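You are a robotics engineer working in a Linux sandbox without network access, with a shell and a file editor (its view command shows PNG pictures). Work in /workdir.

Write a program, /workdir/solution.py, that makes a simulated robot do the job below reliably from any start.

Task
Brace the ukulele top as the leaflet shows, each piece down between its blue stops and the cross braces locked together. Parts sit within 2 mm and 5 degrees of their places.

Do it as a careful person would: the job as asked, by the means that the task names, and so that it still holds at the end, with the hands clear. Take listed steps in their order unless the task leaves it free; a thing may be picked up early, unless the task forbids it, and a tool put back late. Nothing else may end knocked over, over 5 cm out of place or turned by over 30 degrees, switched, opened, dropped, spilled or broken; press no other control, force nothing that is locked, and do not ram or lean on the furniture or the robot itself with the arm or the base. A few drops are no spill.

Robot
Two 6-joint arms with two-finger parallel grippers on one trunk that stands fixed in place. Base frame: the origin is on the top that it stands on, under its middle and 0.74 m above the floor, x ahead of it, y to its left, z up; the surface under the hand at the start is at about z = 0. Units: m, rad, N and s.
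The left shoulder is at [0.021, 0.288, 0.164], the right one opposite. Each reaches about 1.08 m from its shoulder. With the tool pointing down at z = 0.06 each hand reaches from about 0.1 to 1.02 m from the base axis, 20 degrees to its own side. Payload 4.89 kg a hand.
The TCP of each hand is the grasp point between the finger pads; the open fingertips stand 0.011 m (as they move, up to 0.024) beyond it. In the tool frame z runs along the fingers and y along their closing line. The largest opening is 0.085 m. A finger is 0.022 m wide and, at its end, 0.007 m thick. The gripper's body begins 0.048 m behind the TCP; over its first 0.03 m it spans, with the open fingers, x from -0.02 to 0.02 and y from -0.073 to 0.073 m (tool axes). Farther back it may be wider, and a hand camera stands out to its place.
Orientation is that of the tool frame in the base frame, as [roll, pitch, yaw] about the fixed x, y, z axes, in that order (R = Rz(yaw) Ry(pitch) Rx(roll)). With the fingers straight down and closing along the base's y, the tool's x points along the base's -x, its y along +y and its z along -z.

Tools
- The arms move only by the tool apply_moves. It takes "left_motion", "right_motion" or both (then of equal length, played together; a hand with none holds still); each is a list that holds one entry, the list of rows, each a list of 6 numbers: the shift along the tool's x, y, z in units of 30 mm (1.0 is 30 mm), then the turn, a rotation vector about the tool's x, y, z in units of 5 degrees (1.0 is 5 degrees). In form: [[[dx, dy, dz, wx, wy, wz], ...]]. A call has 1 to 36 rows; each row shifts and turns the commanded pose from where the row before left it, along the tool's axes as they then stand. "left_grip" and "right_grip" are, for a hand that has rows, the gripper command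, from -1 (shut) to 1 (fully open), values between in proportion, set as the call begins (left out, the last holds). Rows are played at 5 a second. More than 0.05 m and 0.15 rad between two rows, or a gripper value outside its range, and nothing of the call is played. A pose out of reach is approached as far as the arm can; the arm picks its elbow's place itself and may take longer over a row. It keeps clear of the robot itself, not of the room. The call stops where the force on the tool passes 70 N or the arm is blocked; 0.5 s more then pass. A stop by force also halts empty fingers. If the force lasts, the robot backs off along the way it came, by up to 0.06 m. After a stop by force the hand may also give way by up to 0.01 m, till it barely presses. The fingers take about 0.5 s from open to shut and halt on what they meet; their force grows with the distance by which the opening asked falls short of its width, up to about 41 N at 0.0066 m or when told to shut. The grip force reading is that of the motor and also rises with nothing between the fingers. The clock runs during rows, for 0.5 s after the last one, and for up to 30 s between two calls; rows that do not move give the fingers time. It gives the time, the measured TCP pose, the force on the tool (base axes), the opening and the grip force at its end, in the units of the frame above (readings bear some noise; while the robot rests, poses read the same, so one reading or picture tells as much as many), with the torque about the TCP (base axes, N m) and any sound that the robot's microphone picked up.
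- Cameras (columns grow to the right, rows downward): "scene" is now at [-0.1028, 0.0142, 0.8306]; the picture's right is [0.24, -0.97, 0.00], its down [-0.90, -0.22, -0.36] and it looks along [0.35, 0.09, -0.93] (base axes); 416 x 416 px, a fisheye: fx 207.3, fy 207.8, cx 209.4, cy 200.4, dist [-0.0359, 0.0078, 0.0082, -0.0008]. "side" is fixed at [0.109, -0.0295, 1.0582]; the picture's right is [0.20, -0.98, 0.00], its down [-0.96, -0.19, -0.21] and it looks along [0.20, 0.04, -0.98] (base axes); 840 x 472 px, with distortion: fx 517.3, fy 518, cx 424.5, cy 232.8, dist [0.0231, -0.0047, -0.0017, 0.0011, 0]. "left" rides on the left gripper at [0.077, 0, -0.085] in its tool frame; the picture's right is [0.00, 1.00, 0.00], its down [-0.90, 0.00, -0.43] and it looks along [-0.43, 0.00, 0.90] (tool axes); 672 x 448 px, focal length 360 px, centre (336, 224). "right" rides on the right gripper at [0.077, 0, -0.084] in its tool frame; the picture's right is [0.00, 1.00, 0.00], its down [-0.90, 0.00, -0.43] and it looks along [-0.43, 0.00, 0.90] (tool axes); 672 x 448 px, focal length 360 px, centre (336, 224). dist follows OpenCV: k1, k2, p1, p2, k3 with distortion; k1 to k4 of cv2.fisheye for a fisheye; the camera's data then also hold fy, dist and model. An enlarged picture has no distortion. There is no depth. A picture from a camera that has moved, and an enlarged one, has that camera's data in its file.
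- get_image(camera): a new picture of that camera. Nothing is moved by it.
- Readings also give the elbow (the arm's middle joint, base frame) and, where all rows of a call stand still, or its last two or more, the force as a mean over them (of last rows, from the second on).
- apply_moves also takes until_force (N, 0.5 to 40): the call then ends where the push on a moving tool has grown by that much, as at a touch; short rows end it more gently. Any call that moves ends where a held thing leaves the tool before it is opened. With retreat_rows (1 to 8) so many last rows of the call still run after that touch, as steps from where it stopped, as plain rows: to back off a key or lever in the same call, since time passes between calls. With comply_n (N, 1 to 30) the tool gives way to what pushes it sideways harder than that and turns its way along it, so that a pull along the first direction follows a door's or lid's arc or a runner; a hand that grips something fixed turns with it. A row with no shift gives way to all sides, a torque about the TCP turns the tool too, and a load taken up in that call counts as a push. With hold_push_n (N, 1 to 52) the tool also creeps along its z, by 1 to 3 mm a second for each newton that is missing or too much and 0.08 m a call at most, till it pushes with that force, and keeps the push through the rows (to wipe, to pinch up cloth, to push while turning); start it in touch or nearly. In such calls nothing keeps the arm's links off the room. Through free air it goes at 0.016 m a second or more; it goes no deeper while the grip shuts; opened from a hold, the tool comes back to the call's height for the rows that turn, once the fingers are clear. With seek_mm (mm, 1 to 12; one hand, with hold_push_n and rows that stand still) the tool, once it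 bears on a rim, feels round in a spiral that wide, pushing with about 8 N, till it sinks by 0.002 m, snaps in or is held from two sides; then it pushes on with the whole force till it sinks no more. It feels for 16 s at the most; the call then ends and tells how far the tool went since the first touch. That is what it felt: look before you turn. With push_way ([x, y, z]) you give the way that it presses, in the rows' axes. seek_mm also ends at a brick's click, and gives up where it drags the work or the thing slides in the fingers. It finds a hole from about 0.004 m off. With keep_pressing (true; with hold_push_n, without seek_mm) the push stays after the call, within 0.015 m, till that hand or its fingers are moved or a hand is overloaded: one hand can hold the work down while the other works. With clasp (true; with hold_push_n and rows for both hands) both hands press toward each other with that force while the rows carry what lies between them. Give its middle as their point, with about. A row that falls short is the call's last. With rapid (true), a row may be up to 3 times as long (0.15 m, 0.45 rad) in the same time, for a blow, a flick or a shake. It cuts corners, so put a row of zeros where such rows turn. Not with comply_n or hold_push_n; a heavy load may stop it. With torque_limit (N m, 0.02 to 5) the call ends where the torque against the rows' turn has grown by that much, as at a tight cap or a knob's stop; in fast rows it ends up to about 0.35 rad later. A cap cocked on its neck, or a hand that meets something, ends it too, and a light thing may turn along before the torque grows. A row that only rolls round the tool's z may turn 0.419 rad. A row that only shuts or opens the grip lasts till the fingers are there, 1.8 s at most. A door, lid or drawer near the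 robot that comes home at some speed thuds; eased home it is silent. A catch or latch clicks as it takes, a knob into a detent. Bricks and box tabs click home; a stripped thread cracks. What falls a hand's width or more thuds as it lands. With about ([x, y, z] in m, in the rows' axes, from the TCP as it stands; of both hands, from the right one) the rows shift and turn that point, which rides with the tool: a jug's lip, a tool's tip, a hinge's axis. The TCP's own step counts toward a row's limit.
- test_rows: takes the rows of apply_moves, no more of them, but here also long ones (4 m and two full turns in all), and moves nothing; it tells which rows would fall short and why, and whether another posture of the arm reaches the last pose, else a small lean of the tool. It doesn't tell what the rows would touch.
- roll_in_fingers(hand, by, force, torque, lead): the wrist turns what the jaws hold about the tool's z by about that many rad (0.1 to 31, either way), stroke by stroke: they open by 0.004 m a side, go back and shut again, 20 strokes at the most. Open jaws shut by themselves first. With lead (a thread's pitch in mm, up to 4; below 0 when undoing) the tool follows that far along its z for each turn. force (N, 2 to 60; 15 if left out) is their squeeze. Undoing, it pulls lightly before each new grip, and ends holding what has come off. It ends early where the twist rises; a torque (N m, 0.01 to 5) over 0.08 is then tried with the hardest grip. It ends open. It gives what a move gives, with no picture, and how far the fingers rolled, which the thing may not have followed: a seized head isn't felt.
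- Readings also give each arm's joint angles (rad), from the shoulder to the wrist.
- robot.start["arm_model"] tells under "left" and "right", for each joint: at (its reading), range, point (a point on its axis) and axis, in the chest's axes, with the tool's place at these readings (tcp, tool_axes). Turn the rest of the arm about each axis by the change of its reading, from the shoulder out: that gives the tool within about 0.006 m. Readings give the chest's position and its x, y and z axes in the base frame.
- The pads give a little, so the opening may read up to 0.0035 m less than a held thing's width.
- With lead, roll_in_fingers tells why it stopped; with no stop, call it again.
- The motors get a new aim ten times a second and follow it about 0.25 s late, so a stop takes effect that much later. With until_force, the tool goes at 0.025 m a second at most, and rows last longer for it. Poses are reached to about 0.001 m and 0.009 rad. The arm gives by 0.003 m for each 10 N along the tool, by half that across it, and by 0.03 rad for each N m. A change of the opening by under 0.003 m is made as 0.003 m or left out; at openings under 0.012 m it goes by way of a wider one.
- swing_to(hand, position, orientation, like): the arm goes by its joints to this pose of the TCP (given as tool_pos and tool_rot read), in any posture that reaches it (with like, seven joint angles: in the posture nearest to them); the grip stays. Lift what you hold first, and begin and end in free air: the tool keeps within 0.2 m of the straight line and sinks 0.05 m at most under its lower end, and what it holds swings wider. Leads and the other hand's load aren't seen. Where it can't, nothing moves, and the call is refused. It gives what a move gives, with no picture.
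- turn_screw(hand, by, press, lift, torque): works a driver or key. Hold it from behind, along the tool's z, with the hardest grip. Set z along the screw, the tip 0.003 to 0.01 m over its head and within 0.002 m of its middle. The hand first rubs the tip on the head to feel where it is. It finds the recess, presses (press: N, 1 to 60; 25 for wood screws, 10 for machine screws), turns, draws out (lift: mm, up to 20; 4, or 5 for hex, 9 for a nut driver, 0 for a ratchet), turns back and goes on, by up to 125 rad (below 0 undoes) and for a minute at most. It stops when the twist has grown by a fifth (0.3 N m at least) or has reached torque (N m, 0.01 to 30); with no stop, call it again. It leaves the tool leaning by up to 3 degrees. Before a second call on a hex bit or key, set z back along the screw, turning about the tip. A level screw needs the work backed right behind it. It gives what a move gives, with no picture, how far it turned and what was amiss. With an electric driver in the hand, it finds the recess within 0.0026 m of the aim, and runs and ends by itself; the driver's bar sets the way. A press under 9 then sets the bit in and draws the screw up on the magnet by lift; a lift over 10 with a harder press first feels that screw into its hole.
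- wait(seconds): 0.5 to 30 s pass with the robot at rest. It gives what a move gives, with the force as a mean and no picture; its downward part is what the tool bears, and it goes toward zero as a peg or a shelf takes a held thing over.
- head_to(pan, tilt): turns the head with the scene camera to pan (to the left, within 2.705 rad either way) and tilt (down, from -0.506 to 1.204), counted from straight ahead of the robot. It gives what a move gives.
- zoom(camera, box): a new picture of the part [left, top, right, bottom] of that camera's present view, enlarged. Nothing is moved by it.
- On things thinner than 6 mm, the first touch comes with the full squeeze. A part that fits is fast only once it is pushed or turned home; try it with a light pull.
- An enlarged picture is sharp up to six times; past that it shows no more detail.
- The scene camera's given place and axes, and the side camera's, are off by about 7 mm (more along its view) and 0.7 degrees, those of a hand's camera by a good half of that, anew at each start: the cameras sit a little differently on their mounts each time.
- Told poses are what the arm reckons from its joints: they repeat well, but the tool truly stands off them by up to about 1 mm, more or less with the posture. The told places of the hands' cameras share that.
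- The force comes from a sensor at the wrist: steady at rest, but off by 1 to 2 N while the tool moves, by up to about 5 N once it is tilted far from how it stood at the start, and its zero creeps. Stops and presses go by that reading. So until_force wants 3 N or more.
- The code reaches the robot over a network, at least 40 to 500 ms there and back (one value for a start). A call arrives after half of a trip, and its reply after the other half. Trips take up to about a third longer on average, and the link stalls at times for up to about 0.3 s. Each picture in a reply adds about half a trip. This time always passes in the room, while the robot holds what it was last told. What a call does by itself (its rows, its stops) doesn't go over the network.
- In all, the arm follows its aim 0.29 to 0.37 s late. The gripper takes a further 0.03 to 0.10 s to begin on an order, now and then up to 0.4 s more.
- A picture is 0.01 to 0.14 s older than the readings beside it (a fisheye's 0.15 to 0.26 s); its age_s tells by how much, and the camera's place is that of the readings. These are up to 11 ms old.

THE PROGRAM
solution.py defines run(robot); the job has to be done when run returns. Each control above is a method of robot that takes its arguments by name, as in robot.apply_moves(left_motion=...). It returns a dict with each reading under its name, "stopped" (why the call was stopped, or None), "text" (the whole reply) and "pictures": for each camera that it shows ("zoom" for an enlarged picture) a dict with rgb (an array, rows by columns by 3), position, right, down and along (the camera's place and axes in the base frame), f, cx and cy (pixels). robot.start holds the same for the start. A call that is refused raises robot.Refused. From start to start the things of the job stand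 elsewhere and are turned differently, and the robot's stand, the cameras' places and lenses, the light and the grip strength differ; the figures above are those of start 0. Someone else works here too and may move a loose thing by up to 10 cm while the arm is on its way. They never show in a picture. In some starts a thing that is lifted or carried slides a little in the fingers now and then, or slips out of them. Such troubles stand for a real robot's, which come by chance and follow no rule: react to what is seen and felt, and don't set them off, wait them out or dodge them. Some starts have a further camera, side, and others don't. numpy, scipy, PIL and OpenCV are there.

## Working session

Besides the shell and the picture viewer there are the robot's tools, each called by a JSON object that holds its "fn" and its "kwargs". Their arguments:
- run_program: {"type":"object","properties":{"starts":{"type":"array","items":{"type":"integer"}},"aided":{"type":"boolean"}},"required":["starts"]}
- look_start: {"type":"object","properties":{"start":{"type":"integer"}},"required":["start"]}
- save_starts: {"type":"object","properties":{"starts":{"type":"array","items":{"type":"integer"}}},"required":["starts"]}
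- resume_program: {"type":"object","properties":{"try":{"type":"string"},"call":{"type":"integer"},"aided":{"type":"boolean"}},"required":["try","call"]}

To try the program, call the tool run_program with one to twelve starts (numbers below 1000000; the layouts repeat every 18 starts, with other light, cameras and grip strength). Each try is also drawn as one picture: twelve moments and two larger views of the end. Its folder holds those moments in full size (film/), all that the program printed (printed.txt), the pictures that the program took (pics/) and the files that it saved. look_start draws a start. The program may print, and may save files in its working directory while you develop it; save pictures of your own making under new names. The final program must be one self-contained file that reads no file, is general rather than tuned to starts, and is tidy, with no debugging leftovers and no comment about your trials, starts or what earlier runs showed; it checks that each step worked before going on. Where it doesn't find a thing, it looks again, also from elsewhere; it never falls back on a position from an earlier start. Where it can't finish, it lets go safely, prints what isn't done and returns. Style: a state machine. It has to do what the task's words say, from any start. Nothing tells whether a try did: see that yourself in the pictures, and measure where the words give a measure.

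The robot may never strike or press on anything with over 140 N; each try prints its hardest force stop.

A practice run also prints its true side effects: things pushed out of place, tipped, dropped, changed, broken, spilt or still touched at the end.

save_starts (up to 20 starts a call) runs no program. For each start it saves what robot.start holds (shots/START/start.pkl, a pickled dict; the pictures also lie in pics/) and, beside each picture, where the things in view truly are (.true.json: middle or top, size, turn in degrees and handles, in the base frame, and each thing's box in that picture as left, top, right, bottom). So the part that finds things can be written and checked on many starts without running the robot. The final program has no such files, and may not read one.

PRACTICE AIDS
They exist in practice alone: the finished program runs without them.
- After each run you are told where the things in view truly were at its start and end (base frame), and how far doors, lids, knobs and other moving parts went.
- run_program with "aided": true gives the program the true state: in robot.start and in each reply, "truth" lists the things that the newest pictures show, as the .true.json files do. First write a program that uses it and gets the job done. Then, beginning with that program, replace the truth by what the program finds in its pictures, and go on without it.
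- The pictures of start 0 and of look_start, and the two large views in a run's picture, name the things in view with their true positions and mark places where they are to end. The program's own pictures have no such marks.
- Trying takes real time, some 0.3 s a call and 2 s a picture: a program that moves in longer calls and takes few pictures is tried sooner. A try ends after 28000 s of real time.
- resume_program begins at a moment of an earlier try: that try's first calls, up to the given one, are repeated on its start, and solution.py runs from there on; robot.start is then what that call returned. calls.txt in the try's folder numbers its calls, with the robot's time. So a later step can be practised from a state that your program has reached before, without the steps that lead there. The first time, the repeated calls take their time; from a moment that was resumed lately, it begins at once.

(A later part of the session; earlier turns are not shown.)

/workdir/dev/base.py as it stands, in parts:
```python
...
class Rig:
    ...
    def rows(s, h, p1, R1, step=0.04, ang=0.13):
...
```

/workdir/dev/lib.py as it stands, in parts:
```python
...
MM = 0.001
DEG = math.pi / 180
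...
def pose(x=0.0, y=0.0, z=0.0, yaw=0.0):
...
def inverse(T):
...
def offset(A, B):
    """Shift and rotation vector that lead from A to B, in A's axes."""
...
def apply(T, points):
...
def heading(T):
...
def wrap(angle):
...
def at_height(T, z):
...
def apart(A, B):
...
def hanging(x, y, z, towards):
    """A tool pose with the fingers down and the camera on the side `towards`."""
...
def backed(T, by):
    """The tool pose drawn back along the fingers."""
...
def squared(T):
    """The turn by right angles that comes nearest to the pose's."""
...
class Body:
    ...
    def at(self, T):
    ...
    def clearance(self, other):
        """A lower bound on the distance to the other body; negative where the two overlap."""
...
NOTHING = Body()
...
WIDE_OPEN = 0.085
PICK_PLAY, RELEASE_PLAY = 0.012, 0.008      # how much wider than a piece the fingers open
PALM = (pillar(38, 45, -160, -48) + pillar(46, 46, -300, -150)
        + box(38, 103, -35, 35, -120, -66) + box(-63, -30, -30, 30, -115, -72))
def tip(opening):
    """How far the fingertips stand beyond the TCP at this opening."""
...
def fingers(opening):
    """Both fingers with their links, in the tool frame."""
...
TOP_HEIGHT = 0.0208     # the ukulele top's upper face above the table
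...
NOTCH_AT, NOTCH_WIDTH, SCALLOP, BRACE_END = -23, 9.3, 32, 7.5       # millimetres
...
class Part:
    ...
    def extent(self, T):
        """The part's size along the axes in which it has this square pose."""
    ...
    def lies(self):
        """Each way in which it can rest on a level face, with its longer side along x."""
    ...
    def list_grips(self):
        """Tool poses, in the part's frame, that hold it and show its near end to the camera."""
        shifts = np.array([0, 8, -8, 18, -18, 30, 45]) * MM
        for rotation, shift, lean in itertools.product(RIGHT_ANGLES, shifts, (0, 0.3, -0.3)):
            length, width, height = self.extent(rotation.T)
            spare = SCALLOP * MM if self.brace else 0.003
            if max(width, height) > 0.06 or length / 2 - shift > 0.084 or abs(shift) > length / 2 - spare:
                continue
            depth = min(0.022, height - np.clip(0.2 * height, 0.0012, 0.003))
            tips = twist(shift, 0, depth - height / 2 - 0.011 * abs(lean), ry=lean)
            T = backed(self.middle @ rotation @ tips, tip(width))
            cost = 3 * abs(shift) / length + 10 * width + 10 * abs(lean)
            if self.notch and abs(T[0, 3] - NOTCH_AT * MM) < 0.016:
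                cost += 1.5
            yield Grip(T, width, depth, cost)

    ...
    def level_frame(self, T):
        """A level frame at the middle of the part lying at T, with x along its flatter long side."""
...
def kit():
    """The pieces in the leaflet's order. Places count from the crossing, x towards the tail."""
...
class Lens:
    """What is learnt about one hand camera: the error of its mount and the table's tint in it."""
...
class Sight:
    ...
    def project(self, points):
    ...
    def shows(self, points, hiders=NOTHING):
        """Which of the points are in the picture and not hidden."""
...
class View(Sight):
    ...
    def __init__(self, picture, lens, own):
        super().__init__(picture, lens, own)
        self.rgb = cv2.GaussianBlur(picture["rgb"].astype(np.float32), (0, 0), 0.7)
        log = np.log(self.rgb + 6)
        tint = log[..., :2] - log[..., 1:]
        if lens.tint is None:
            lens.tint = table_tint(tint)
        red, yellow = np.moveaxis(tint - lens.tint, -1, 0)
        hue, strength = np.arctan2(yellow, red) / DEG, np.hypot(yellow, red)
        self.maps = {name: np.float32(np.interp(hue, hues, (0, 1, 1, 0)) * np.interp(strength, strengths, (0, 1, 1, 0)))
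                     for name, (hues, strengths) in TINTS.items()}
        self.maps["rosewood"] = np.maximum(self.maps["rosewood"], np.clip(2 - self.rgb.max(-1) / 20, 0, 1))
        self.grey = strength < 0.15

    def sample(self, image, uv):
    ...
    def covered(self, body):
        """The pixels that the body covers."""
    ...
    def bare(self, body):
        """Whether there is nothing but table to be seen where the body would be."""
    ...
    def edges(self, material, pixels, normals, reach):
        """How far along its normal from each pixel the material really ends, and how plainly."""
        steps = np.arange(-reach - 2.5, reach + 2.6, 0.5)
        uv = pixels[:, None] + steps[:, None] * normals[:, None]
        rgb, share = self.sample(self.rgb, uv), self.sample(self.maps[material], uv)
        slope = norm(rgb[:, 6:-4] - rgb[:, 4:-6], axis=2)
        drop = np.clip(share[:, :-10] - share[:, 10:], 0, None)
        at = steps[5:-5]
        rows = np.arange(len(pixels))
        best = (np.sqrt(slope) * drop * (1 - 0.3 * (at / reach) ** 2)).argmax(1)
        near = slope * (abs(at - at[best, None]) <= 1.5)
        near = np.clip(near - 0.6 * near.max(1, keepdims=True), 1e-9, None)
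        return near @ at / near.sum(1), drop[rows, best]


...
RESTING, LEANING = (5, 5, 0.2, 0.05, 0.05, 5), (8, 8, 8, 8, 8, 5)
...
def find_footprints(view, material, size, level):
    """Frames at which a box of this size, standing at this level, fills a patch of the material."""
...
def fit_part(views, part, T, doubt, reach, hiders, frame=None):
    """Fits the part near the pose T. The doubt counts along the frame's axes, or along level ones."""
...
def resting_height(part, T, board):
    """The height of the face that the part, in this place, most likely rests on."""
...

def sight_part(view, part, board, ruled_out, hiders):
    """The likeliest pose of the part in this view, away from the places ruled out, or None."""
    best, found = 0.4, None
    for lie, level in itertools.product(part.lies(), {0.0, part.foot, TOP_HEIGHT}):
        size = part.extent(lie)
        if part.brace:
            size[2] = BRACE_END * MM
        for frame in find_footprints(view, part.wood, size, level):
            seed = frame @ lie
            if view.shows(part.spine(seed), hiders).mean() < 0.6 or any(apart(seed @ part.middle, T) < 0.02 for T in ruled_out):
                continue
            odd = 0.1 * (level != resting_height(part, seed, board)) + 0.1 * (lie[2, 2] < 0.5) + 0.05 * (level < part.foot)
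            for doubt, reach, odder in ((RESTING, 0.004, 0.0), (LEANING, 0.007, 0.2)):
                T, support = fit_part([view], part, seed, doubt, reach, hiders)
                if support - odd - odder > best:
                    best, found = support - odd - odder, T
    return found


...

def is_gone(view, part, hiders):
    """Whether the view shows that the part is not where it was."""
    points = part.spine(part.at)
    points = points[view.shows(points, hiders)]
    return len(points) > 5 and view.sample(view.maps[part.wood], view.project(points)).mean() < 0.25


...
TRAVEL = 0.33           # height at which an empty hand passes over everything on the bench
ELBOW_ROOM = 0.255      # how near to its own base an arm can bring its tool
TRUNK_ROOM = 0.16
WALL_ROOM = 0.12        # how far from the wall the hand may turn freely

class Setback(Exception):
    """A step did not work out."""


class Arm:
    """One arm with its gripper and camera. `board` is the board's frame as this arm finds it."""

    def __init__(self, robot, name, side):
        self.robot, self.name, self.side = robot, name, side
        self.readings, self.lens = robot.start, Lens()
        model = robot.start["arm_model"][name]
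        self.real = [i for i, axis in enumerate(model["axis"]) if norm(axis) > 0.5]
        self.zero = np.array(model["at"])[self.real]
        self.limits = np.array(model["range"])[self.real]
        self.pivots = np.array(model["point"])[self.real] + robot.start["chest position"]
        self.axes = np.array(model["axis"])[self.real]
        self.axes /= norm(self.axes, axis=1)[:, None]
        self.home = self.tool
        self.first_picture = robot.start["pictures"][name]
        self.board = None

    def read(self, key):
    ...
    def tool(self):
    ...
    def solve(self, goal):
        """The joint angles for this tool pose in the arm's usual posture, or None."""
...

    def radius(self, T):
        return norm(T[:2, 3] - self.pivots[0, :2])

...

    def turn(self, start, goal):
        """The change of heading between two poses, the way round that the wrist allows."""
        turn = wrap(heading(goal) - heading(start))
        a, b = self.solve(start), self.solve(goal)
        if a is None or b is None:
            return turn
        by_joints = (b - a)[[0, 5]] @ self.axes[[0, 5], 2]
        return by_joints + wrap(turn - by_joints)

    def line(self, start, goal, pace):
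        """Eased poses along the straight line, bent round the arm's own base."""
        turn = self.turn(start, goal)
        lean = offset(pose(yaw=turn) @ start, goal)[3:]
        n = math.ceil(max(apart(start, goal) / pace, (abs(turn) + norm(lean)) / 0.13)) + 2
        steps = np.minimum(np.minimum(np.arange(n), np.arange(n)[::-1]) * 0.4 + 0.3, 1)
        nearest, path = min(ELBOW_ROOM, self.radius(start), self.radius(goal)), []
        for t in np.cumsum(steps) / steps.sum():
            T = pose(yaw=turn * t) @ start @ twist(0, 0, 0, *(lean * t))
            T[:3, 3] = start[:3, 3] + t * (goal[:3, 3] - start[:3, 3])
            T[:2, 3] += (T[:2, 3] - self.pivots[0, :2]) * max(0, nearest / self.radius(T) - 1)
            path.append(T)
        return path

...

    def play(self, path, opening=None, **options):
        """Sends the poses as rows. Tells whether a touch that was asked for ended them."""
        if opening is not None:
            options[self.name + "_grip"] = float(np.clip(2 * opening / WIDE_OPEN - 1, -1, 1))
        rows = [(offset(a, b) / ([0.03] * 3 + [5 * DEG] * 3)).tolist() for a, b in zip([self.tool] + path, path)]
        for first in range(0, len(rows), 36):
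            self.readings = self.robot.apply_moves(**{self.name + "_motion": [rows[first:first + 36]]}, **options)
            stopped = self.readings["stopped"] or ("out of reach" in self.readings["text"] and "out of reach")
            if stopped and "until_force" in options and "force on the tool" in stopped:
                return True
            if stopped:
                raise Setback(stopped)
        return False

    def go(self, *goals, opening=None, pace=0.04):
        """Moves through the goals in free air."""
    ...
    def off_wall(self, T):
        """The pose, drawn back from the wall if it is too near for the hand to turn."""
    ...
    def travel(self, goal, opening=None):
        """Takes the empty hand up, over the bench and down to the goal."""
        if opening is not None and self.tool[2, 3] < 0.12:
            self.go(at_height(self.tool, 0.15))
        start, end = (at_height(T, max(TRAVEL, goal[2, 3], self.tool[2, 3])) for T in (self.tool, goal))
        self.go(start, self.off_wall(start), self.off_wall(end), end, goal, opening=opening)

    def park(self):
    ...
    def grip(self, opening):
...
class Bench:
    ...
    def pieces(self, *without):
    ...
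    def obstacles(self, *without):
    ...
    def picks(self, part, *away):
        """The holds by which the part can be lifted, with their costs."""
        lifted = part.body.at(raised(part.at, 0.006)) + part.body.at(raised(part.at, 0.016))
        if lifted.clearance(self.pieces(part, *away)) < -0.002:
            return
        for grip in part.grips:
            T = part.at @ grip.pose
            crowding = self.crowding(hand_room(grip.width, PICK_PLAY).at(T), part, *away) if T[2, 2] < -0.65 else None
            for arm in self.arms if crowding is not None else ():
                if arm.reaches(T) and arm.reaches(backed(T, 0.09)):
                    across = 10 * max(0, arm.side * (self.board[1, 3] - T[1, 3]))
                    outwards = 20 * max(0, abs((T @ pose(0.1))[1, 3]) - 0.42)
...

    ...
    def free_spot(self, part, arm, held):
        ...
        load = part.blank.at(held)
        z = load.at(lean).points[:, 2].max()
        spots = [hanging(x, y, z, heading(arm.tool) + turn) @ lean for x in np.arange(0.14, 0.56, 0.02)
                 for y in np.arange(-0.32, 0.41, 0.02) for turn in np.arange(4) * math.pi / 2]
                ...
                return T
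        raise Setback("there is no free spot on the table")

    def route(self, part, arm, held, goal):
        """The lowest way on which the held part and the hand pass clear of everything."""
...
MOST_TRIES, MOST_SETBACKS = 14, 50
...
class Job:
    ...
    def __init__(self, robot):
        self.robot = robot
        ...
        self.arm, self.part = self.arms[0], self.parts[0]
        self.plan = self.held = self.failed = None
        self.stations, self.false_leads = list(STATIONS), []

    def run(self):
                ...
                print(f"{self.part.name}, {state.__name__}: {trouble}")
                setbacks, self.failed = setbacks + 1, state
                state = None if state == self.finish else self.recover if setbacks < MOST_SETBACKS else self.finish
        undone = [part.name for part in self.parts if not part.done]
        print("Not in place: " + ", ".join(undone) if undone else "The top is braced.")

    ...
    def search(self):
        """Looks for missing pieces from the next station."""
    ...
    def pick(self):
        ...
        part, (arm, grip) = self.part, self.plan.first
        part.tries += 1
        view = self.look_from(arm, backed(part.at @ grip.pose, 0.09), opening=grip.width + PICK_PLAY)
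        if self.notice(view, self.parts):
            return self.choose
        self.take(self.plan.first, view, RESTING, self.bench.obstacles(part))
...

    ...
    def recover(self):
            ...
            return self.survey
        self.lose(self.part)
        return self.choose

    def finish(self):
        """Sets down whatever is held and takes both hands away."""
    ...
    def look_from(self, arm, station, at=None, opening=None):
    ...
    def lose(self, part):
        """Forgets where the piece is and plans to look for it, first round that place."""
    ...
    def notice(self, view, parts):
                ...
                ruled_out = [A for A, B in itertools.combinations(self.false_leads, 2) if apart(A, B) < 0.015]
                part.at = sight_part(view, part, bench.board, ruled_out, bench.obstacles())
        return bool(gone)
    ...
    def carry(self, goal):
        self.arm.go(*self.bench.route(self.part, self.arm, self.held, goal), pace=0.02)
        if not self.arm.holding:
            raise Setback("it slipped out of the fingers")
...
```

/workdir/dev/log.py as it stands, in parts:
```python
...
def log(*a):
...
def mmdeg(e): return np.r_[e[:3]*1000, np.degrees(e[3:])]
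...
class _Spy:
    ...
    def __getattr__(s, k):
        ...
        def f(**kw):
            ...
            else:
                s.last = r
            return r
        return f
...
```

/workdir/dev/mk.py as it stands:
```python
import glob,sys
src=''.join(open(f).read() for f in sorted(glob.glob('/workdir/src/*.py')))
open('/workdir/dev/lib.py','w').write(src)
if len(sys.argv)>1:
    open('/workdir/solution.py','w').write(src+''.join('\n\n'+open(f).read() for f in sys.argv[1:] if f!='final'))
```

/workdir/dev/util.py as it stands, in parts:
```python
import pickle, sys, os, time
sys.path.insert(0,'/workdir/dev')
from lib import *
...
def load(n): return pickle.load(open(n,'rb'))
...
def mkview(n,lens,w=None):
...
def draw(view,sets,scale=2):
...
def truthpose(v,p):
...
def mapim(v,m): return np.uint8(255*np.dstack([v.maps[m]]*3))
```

View /workdir/view/a.png

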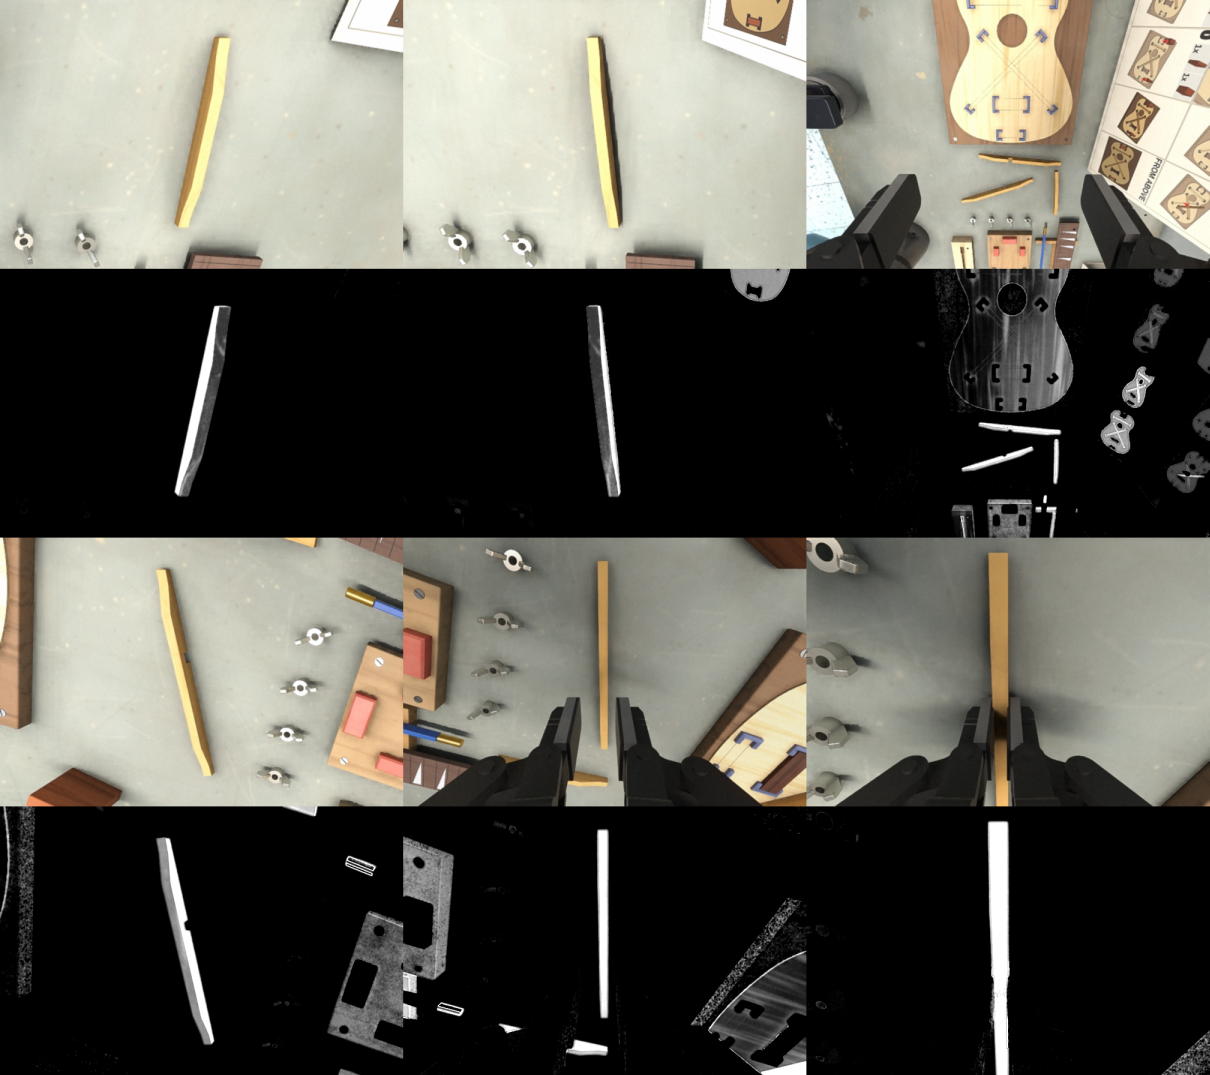

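```bash
cd /workdir && cat > dev/q9.py <<'EOF'
from util import *
import glob
ps=kit(); rows={}
for run in sys.argv[1:]:
  for d in sorted(glob.glob(f'runs/{run}')):
    fs=sorted(glob.glob(d+'/v*.pkl')); last=load(fs[-1])['lens']
    for f in fs:
        dd=load(f); l=Lens(); l.mount,l.tint,B=last[dd['hand']]
        if l.tint is None: continue
        v=mkview(f,l)
        for p in ps:
            t=[t for t in v.d['truth'] or [] if t['name'].endswith(p.name)]
            if not t or t[0]['tilt']>3 or abs(t[0]['centre'][2]-p.size[2]/2-p.foot)>0.002: continue
            T=truthpose(v,p); P=apply(T,np.array([[x,0,1] for x in (-.25,-.2,.2,.25)])*p.size); P=P[v.shows(P)]
            if len(P)<3: continue
            uv=v.project(P); rows.setdefault(p.wood,[]).append((np.median(v.sample(v.maps[p.wood],uv)),np.median(v.sample(v.rgb,uv),0),f[5:]))
for w,r in rows.items():
    print(w,len(r)); 
    for x in sorted(r,key=lambda x:x[0])[:6]: print('   low',round(float(x[0]),2),x[1].round(),x[2])
    for x in sorted(r,key=lambda x:-x[1].sum())[:3]: print('   bright',round(float(x[0]),2),x[1].round(),x[2])
EOF
python3 dev/q9.py '017*'
```

```text
spruce 99
   low 0.27 [255. 253. 179.] 017_start3/v049.pkl
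   low 0.3 [254. 252. 175.] 017_start3/v050.pkl
   low 0.52 [196. 165. 122.] 017_start1/v003.pkl
   low 0.52 [254. 236. 166.] 017_start3/v053.pkl
   low 0.55 [254. 236. 165.] 017_start3/v042.pkl
   low 0.57 [254. 236. 162.] 017_start3/v033.pkl
   bright 0.27 [255. 253. 179.] 017_start3/v049.pkl
   bright 0.3 [254. 252. 175.] 017_start3/v050.pkl
   bright 0.55 [254. 236. 165.] 017_start3/v042.pkl
mahogany 82
   low 0.43 [255. 168. 109.] 017_start3/v016.pkl
   low 0.71 [254. 162. 106.] 017_start3/v011.pkl
   low 1.0 [156.  88.  59.] 017_start1/v003.pkl
   low 1.0 [145.  80.  54.] 017_start1/v003.pkl
   low 1.0 [199. 119.  83.] 017_start1/v006.pkl
   low 1.0 [179. 103.  72.] 017_start1/v006.pkl
   bright 0.43 [255. 168. 109.] 017_start3/v016.pkl
   bright 0.71 [254. 162. 106.] 017_start3/v011.pkl
   bright 1.0 [253. 157. 108.] 017_start3/v062.pkl
rosewood 35
   low 1.0 [76. 53. 46.] 017_start1/v004.pkl
   low 1.0 [85. 62. 55.] 017_start1/v006.pkl
   low 1.0 [90. 64. 56.] 017_start1/v007.pkl
   low 1.0 [109.  79.  69.] 017_start1/v010.pkl
   low 1.0 [100.  75.  65.] 017_start1/v011.pkl
   low 1.0 [79. 59. 52.] 017_start1/v012.pkl
   bright 1.0 [153. 101.  82.] 017_start3/v016.pkl
   bright 1.0 [148.  97.  79.] 017_start3/v013.pkl
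   bright 1.0 [145.  97.  79.] 017_start3/v011.pkl
```

```bash
cd /workdir && cat > dev/ed.py <<'EOF'
def sub(f, a, b):
    s = open(f).read(); assert s.count(a) == 1, (f, a, s.count(a))
    open(f, 'w').write(s.replace(a, b))
def between(f, a, b, new):
    s = open(f).read(); i = s.index(a); j = s.index(b, i) if b else len(s)
    open(f, 'w').write(s[:i] + new + s[j:])
H, G, S, R, W, V, F, A, P, J = ('/workdir/src/' + n + '.py' for n in '00_head 10_geometry 15_solid 20_gripper 25_work 30_vision 35_find 40_arm 50_plan 60_job'.split())
EOF
python3 - <<'EOF'
import sys; sys.path.insert(0,'dev')
from ed import *
sub(V, '''        hue, strength = np.arctan2''', '''        burnt = np.clip((self.rgb - 240) / 12, 0, 1)        # a channel at its limit hides part of the tint
        red, yellow = red + 0.1 * (burnt[..., 0] - burnt[..., 2]), yellow * (1 + 0.6 * burnt[..., 1])
        hue, strength = np.arctan2''')
between(F, 'def sight_part(', 'def is_gone(', '''def sight_part(view, part, board, ruled_out, known, hiders):
    """The likeliest pose of the part in this view, or None.

    It is not looked for at the places ruled out, nor where the known pieces are seen.
    """
    best, found, taken = 0.4, None, np.float32(view.covered(known))
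    for lie, level in itertools.product(part.lies(), {0.0, part.foot, TOP_HEIGHT}):
        size = part.extent(lie)
        if part.brace:
            size[2] = BRACE_END * MM
        for frame in find_footprints(view, part.wood, size, level):
            seed, spine = frame @ lie, part.spine(frame @ lie)
            free = view.shows(spine, hiders) * (1 - view.sample(taken, view.project(spine)))
            if free.mean() < 0.6 or any(apart(seed @ part.middle, T) < 0.02 for T in ruled_out):
                continue
            oddness = 0.1 * (level != resting_height(part, seed, board)) + 0.1 * (lie[2, 2] < 0.5)
            for doubt, reach, odder in ((RESTING, 0.004, 0.0), (LEANING, 0.007, 0.2)):
                T, support = fit_part([view], part, seed, doubt, reach, hiders)
                score = support - oddness - odder - 0.05 * (level < part.foot)
                if score > best:
                    best, found = score, T
    return found


def measure_part(views, part, board, hiders):
    """The part's pose from views of two sides, however it lies, and the support for it."""
    fits = []
    for lie, yaw in itertools.product(part.lies(), (0,) if part.brace else (0, math.pi / 2)):
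        T = part.level_frame(part.at) @ pose(z=-part.extent(lie)[2] / 2, yaw=yaw) @ lie
        for reach in (0.012, 0.004):
            T, support = fit_part(views, part, T, LEANING, reach, hiders)
        fits.append((support - 0.2, T, support))
        frame = part.level_frame(T)
        square = squared(inverse(frame) @ T)
        height = resting_height(part, T, board) + part.extent(square)[2] / 2
        T = at_height(frame, height) @ square @ inverse(part.middle)
        T, support = fit_part(views, part, T, RESTING, 0.004, hiders)
        fits.append((support - 0.05 * (square[2, 2] < 0.5), T, support))
    return max(fits, key=lambda f: f[0])[1:]


''')
sub(J, "sight_part(view, part, bench.board, ruled_out, bench.obstacles())", "sight_part(view, part, bench.board, ruled_out, bench.pieces(), bench.obstacles())")
sub(W, "(0, 0.3, -0.3)", "(0, 0.25, -0.25, 0.5, -0.5)")

sub(A, '''ELBOW_ROOM = 0.255      # how near to its own base an arm can bring its tool
TRUNK_ROOM = 0.16
''', '''ELBOW_ROOM = 0.255      # how near to its own base an arm can bring its wrist
BASE_ROOM, TRUNK_ROOM, OTHER_ARM_ROOM = 0.17, 0.16, 0.31        # how near to these its tool may come
''')
sub(A, '''    """A step did not work out."""
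''', '''    """A step did not work out."""


class Unreachable(Setback):
    """The robot says that a move would fall short. Nothing has moved."""
''')
sub(A, "        self.board = None\n", "        self.board, self.barred = None, []\n")
between(A, '    def radius(self', '    def turn(self', '''    def outwards(self, T):
        """Where the wrist is, seen from above the arm's base."""
        return backed(T, 0.22)[:2, 3] - self.pivots[0, :2]

    def radius(self, T):
        return norm(self.outwards(T))

    def reaches(self, goal):
        bases = self.pivots[0, :2] * np.array([[1, 1], [0, 0], [1, -1]])
        if (self.radius(goal) < ELBOW_ROOM or any(norm(offset(T, goal) * [1, 1, 0.2, 0.1, 0.1, 0.1]) < 0.04 for T in self.barred)
                or (norm(goal[:2, 3] - bases, axis=1) < (BASE_ROOM, TRUNK_ROOM, OTHER_ARM_ROOM)).any()):
            return False
        q = self.solve(goal)
        return q is not None and bool(((q > self.limits[:, 0] + 0.05) & (q < self.limits[:, 1] - 0.05)).all())

''')
sub(A, "T[:2, 3] += (T[:2, 3] - self.pivots[0, :2]) * max", "T[:2, 3] += self.outwards(T) * max")
sub(A, '''    def play(self, path,''', '''    def rows(self, path):
        return [(offset(a, b) / ([0.03] * 3 + [5 * DEG] * 3)).tolist() for a, b in zip([self.tool] + path, path)]

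    def test(self, *goals):
        """Asks the robot whether it can go through the goals, and bars the last one if it cannot."""
        path = self.path(goals, 0.04)
        rows = self.rows(path[::-math.ceil(len(path) / 36)][::-1])
        answer = self.robot.test_rows(**{self.name + "_motion": [rows]})["text"]
        if "every row is in reach" not in answer:
            self.barred.append(goals[-1])
            raise Unreachable(answer)

    def play(self, path,''')
sub(A, '''        rows = [(offset(a, b) / ([0.03] * 3 + [5 * DEG] * 3)).tolist() for a, b in zip([self.tool] + path, path)]
        for first''', '''        rows = self.rows(path)
        for first''')
sub(A, '''        start, end = (at_height(T, max(TRAVEL, goal[2, 3], self.tool[2, 3])) for T in (self.tool, goal))
        self.go(start, self.off_wall(start), self.off_wall(end), end, goal, opening=opening)
''', '''        start, end = (at_height(T, max(TRAVEL, T[2, 3])) for T in (self.tool, goal))
        goals = start, self.off_wall(start), self.off_wall(end), end, goal
        self.test(*goals)
        self.go(*goals, opening=opening)
''')
sub(P, '''                if arm.reaches(T) and arm.reaches(backed(T, 0.09)):
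''', '''                if all(map(arm.reaches, (T, backed(T, 0.09), at_height(backed(T, 0.09), TRAVEL)))):
''')
between(P, '        spots = [hanging(x, y, z, heading(arm.tool) + turn) @ lean', '        raise Setback("there is no free spot', '''        spots = [pose(*self.board[:2, 3]) @ hanging(x, y, z, heading(arm.tool) + turn) @ lean
                 for x in np.arange(-0.22, 0.23, 0.02) for y in np.arange(-0.36, 0.37, 0.02)
                 for turn in np.arange(4) * math.pi / 2]
        spots.sort(key=lambda T: apart(T, arm.tool) + 0.05 * abs(wrap(heading(T) - heading(arm.tool))))
        for (room, within), T in itertools.product(((0.06, 0.25), (0.035, 0.25), (0.03, 1)), spots):
            if (apart(T, arm.tool) < within and load.at(T).clearance(taken) > room
                    and (PALM + fingers(WIDE_OPEN)).at(T).clearance(taken) > 0.01
                    and any(view.bare((load + fingers(WIDE_OPEN / 2)).at(T)) for view in self.side_views)
                    and arm.reaches(T) and arm.reaches(hanging(*T[:3, 3], heading(T)))):
                return T
''')
sub(J, '''                state = None if state == self.finish else self.recover if setbacks < MOST_SETBACKS else self.finish
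''', '''                if state == self.finish or setbacks > MOST_SETBACKS:
                    state = None if state == self.finish else self.finish
                else:
                    state = self.choose if isinstance(trouble, Unreachable) and self.held is None else self.recover
''')
sub(J, '''        self.arm.go(*self.bench.route(self.part, self.arm, self.held, goal), pace=0.02)
''', '''        goals = self.bench.route(self.part, self.arm, self.held, goal)
        self.arm.test(*goals)
        self.arm.go(*goals, pace=0.02)
''')
sub(J, '''        part.tries += 1
        view = self.look_from(arm, backed(part.at @ grip.pose, 0.09), opening=grip.width + PICK_PLAY)
''', '''        view = self.look_from(arm, backed(part.at @ grip.pose, 0.09), opening=grip.width + PICK_PLAY)
        part.tries += 1
''')
sub('dev/log.py', '''            else:
                s.last = r''', '''            elif k != 'test_rows':
                s.last = r''')
EOF
python3 dev/mk.py dev/log.py dev/trace.py; grep -n -A12 "== seat straight" runs/017_start1/log.txt | cut -c1-150
```

```text
202:== seat straight brace t322 call120 cpu24
203-  #121 t330 r [368.8 218.9 74.0 179.7] e[-1.5 0.3 -0.9 -0.3 -0.2 0.3] F[-1.1 0.6 -0.8] M[-1.0 -1.5 0.2] w7.9 g38 
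204-  #122 pic v036 right | strai ([0.37, 0.219, 0.054], 180.0, 1)
205-    fit spruce [-0.4 0.3 -1.5 0.0 0.9 -0.0] 1.00
206-  #123 pic v037 right
207-  #124 pic v038 right
208-    fit spruce [0.8 -0.2 -4.8 0.0 3.3 -0.3] 0.90
209-    fit stop [0.2 -0.6 0.0 -0.0 -0.0 -0.0] 1.00
210-   goal [367.6 218.3 41.9 179.7]^180 held [-1.8 0.2 -5.8 0.0 4.0 0.0]
211-  #125 t333 r [367.9 218.2 55.3 179.7] e[-0.3 -0.1 -0.4 0.2 -0.1 -0.1] F[-0.5 0.0 -0.4] M[-0.3 -0.8 0.2] w7.9 g38 
212-  #126 t335 r [367.8 218.1 51.8 179.7] e[0.1 -0.2 -16.9 0.0 0.0 -0.0] F[-1.0 0.2 -0.2] M[-0.7 -1.4 0.3] w7.9 g38 row 6 (right hand): the force on 
213-   touch straight brace True [0.2 -0.3 9.9] yaw 0.1
214-  #127 t338 r [367.3 218.2 47.6 179.7] e[0.5 0.1 4.2 0.1 -0.0 0.0] F[-0.5 1.1 5.0] M[-0.7 1.0 -0.1] w7.9 g38 
```

```bash
cd /workdir && python3 - <<'EOF'
import sys; sys.path.insert(0,'dev')
from ed import *
between(J, '                setbacks, self.failed = setbacks + 1, state', '        undone = ', '''                setbacks, self.failed, self.trouble = setbacks + 1, state, trouble
                state = None if state == self.finish else self.recover if setbacks < MOST_SETBACKS else self.finish
''')
sub(J, "self.plan = self.held = self.failed = None", "self.plan = self.held = self.failed = self.trouble = None")
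sub(J, '''        self.lose(self.part)
        return self.choose

    def finish''', '''        if self.held is not None or not isinstance(self.trouble, Unreachable):
            self.lose(self.part)
        return self.choose

    def finish''')
EOF
python3 dev/mk.py dev/log.py dev/trace.py; cat > dev/q10.py <<'EOF'
from util import *
run,n=sys.argv[1],int(sys.argv[2])
g=load(f'runs/{run}/g{n:03d}.pkl'); p=[p for p in kit() if p.name==g['part']][0]
vs=[V(run,k) for k in (n-2,n-1,n)]
T0=vs[0].tool@pose(*g['held'][:3,3]*[1,1,0])@inverse(g['grip']); T0=vs[0].tool@inverse(g['grip']); T1=vs[0].tool@g['held']
cv2.imwrite('view/a.png',cv2.resize(np.vstack([np.hstack([draw(v,[(p.blank.at(T0),(0,255,0)),(p.blank.at(T1),(255,0,0))],1) for v in vs]),np.hstack([mapim(v,p.wood) for v in vs])]),None,fx=.7,fy=.7,interpolation=cv2.INTER_AREA))
EOF
python3 dev/q10.py 017_start1 38
```

```text
(no output)
```

View /workdir/view/a.png

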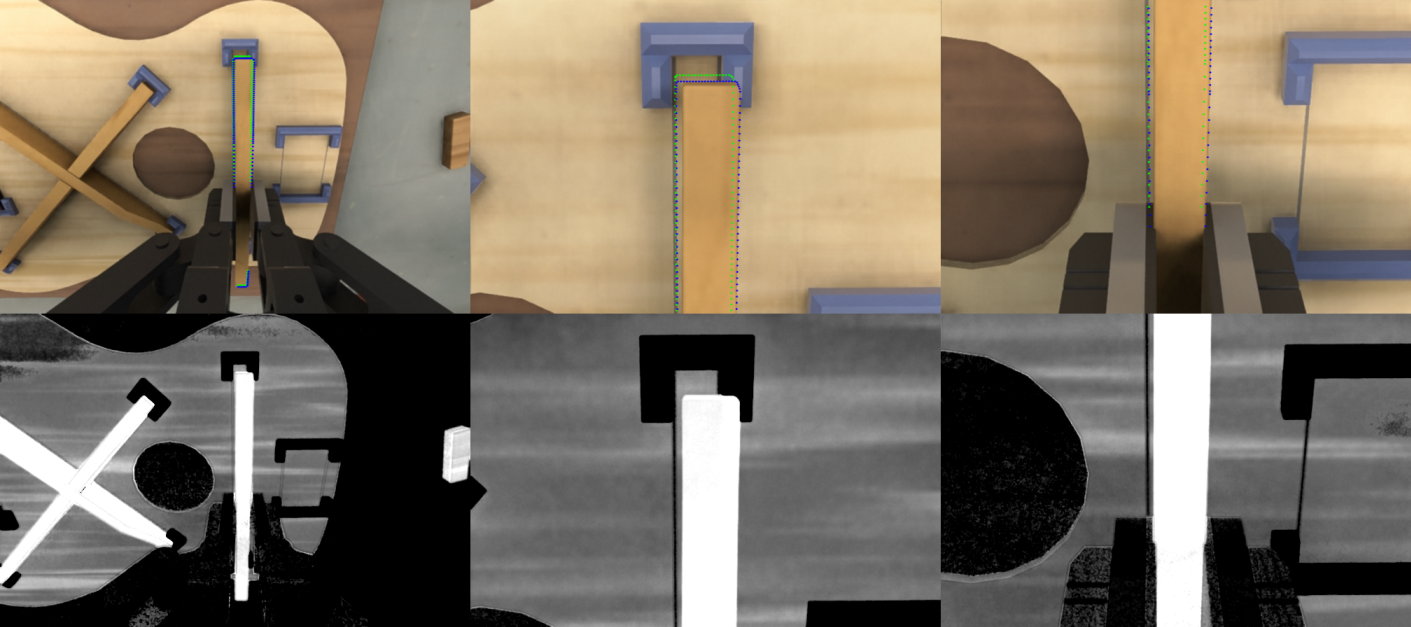

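```bash
cd /workdir && cat > dev/q11.py <<'EOF'
# line-up fits against the height found by touch
from util import *
import glob,re
ps={p.name:p for p in kit()}
res={}
for d in sorted(sum((glob.glob('runs/'+r) for r in sys.argv[1:]),[])):
    L=open(d+'/log.txt').read().split('\n'); n=None; cases=[]
    for l in L:
        m=re.search(r'pic v(\d+)',l)
        if m: n=int(m.group(1))
        m=re.search(r'pushed .*\[(\S+) (\S+) (\S+)\]',l)
        if m: cases.append((n,[float(x) for x in m.groups()]))
    for n,push in cases:
        g=load(f'{d}/g{n:03d}.pkl'); p=ps[g['part']]
        if not p.brace: continue
        vs=[V(d[5:],k) for k in (n-2,n-1,n)]
        for v in vs: v.lens=vs[0].lens
        tool=vs[0].tool; tips=tool@pose(z=tip(0.008)-0.005)
        ztrue=(g['held']@g['grip'])[2,3]*1000+push[2]
        T0=tool@pose(g['held'][0,3]-inverse(g['grip'])[0,3],0,0)@inverse(g['grip'])
        T1,s1=fit_part(vs[:1],p,T0,(0.7,0.7,2,0.5,1,1),0.006,NOTHING,tips)
        T2,s2=fit_part(vs[1:],p,T1,(1,1,4,0.5,3,1),0.002,NOTHING,tips)
        e=[mmdeg(offset(pose(),inverse(tool)@T@g['grip'])) for T in (T1,T2)]
        print(d[5:],n,p.name[:3],f'true z {ztrue:.1f}',e[0][[0,1,2,4,5]],e[1][[0,1,2,4,5]],f'{s1:.2f} {s2:.2f}')
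EOF
python3 dev/q11.py '017*'; python3 - <<'EOF'
import sys; sys.path.insert(0,'/workdir/dev')
from ed import *
sub(V, '''        best = (np.sqrt(slope) * drop * (1 - 0.3 * (at / reach) ** 2)).argmax(1)
''', '''        inside = np.minimum(share[:, :-10] / 0.75, 1) ** 3
        best = (np.sqrt(slope) * drop * inside * (1 - 0.3 * (at / reach) ** 2)).argmax(1)
''')
EOF
python3 dev/mk.py dev/log.py dev/trace.py; echo; python3 dev/q11.py '017*'
```

```text
017_start1 22 low true z -0.5 [ 0.05 -0.61  1.4  -0.25  0.38] [-0.34 -0.8  -0.71  0.56  0.41] 1.00 1.00
017_start1 30 upp true z -0.6 [-0.28  0.59 -0.12 -0.04  0.41] [-0.49  0.63 -0.43 -0.02  0.36] 1.00 1.00
017_start1 38 str true z -0.1 [-1.56  0.3  -1.44  1.    0.32] [-1.83  0.16 -5.82  4.02  0.04] 1.00 0.90
017_start1 41 str true z -0.2 [-1.05  0.61  0.79 -0.29  0.52] [-0.1   0.94  2.24  0.77  0.3 ] 1.00 0.83
017_start2 35 low true z 0.0 [-0.28 -0.34 -0.61 -0.05  0.08] [-0.37 -0.1  -1.01 -0.17  0.06] 1.00 1.00
017_start2 46 upp true z 0.7 [ 0.2   0.2   2.36 -0.56  0.15] [-0.19  0.08  0.55 -0.04  0.1 ] 1.00 1.00
017_start2 59 str true z -0.0 [-0.52 -0.44 -0.07 -0.38  0.33] [-0.31 -0.32  1.29 -0.45  0.35] 1.00 1.00
017_start3 39 low true z -0.2 [ 0.5  -0.16  0.01 -0.26  0.14] [ 0.57 -0.18 -0.5  -0.53  0.15] 1.00 1.00
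017_start3 47 upp true z 0.1 [ 0.86 -0.93  1.42 -0.47  0.1 ] [ 0.82 -0.87  0.64 -0.32  0.12] 1.00 1.00
017_start3 59 str true z -0.7 [ 1.62 -0.7   0.41 -1.26 -0.05] [ 1.2  -0.45 -1.61 -0.46 -0.07] 1.00 1.00

017_start1 22 low true z -0.5 [ 0.05 -0.61  1.4  -0.25  0.38] [-0.34 -0.8  -0.71  0.57  0.41] 1.00 1.00
017_start1 30 upp true z -0.6 [-0.28  0.59 -0.07 -0.05  0.41] [-0.49  0.63 -0.41 -0.01  0.36] 1.00 1.00
017_start1 38 str true z -0.1 [-1.55  0.31 -1.39  0.96  0.32] [-1.07  0.62  0.77  0.41  0.31] 1.00 1.00
017_start1 41 str true z -0.2 [-1.06  0.61  0.79 -0.29  0.52] [-1.22  0.93  1.53  0.31  0.3 ] 1.00 1.00
017_start2 35 low true z 0.0 [-0.28 -0.34 -0.61 -0.05  0.08] [-0.36 -0.11 -1.04 -0.18  0.06] 1.00 1.00
017_start2 46 upp true z 0.7 [ 0.2   0.2   2.36 -0.56  0.15] [-0.19  0.08  0.55 -0.04  0.1 ] 1.00 1.00
017_start2 59 str true z -0.0 [-0.52 -0.44 -0.07 -0.38  0.33] [-0.31 -0.32  1.28 -0.46  0.34] 1.00 1.00
017_start3 39 low true z -0.2 [ 0.5  -0.16  0.01 -0.26  0.14] [ 0.57 -0.18 -0.5  -0.53  0.15] 1.00 1.00
017_start3 47 upp true z 0.1 [ 0.86 -0.93  1.42 -0.47  0.1 ] [ 0.83 -0.88  0.61 -0.34  0.12] 1.00 1.00
017_start3 59 str true z -0.7 [ 1.62 -0.7   0.41 -1.26 -0.05] [ 1.2  -0.45 -1.61 -0.46 -0.07] 1.00 1.00
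```

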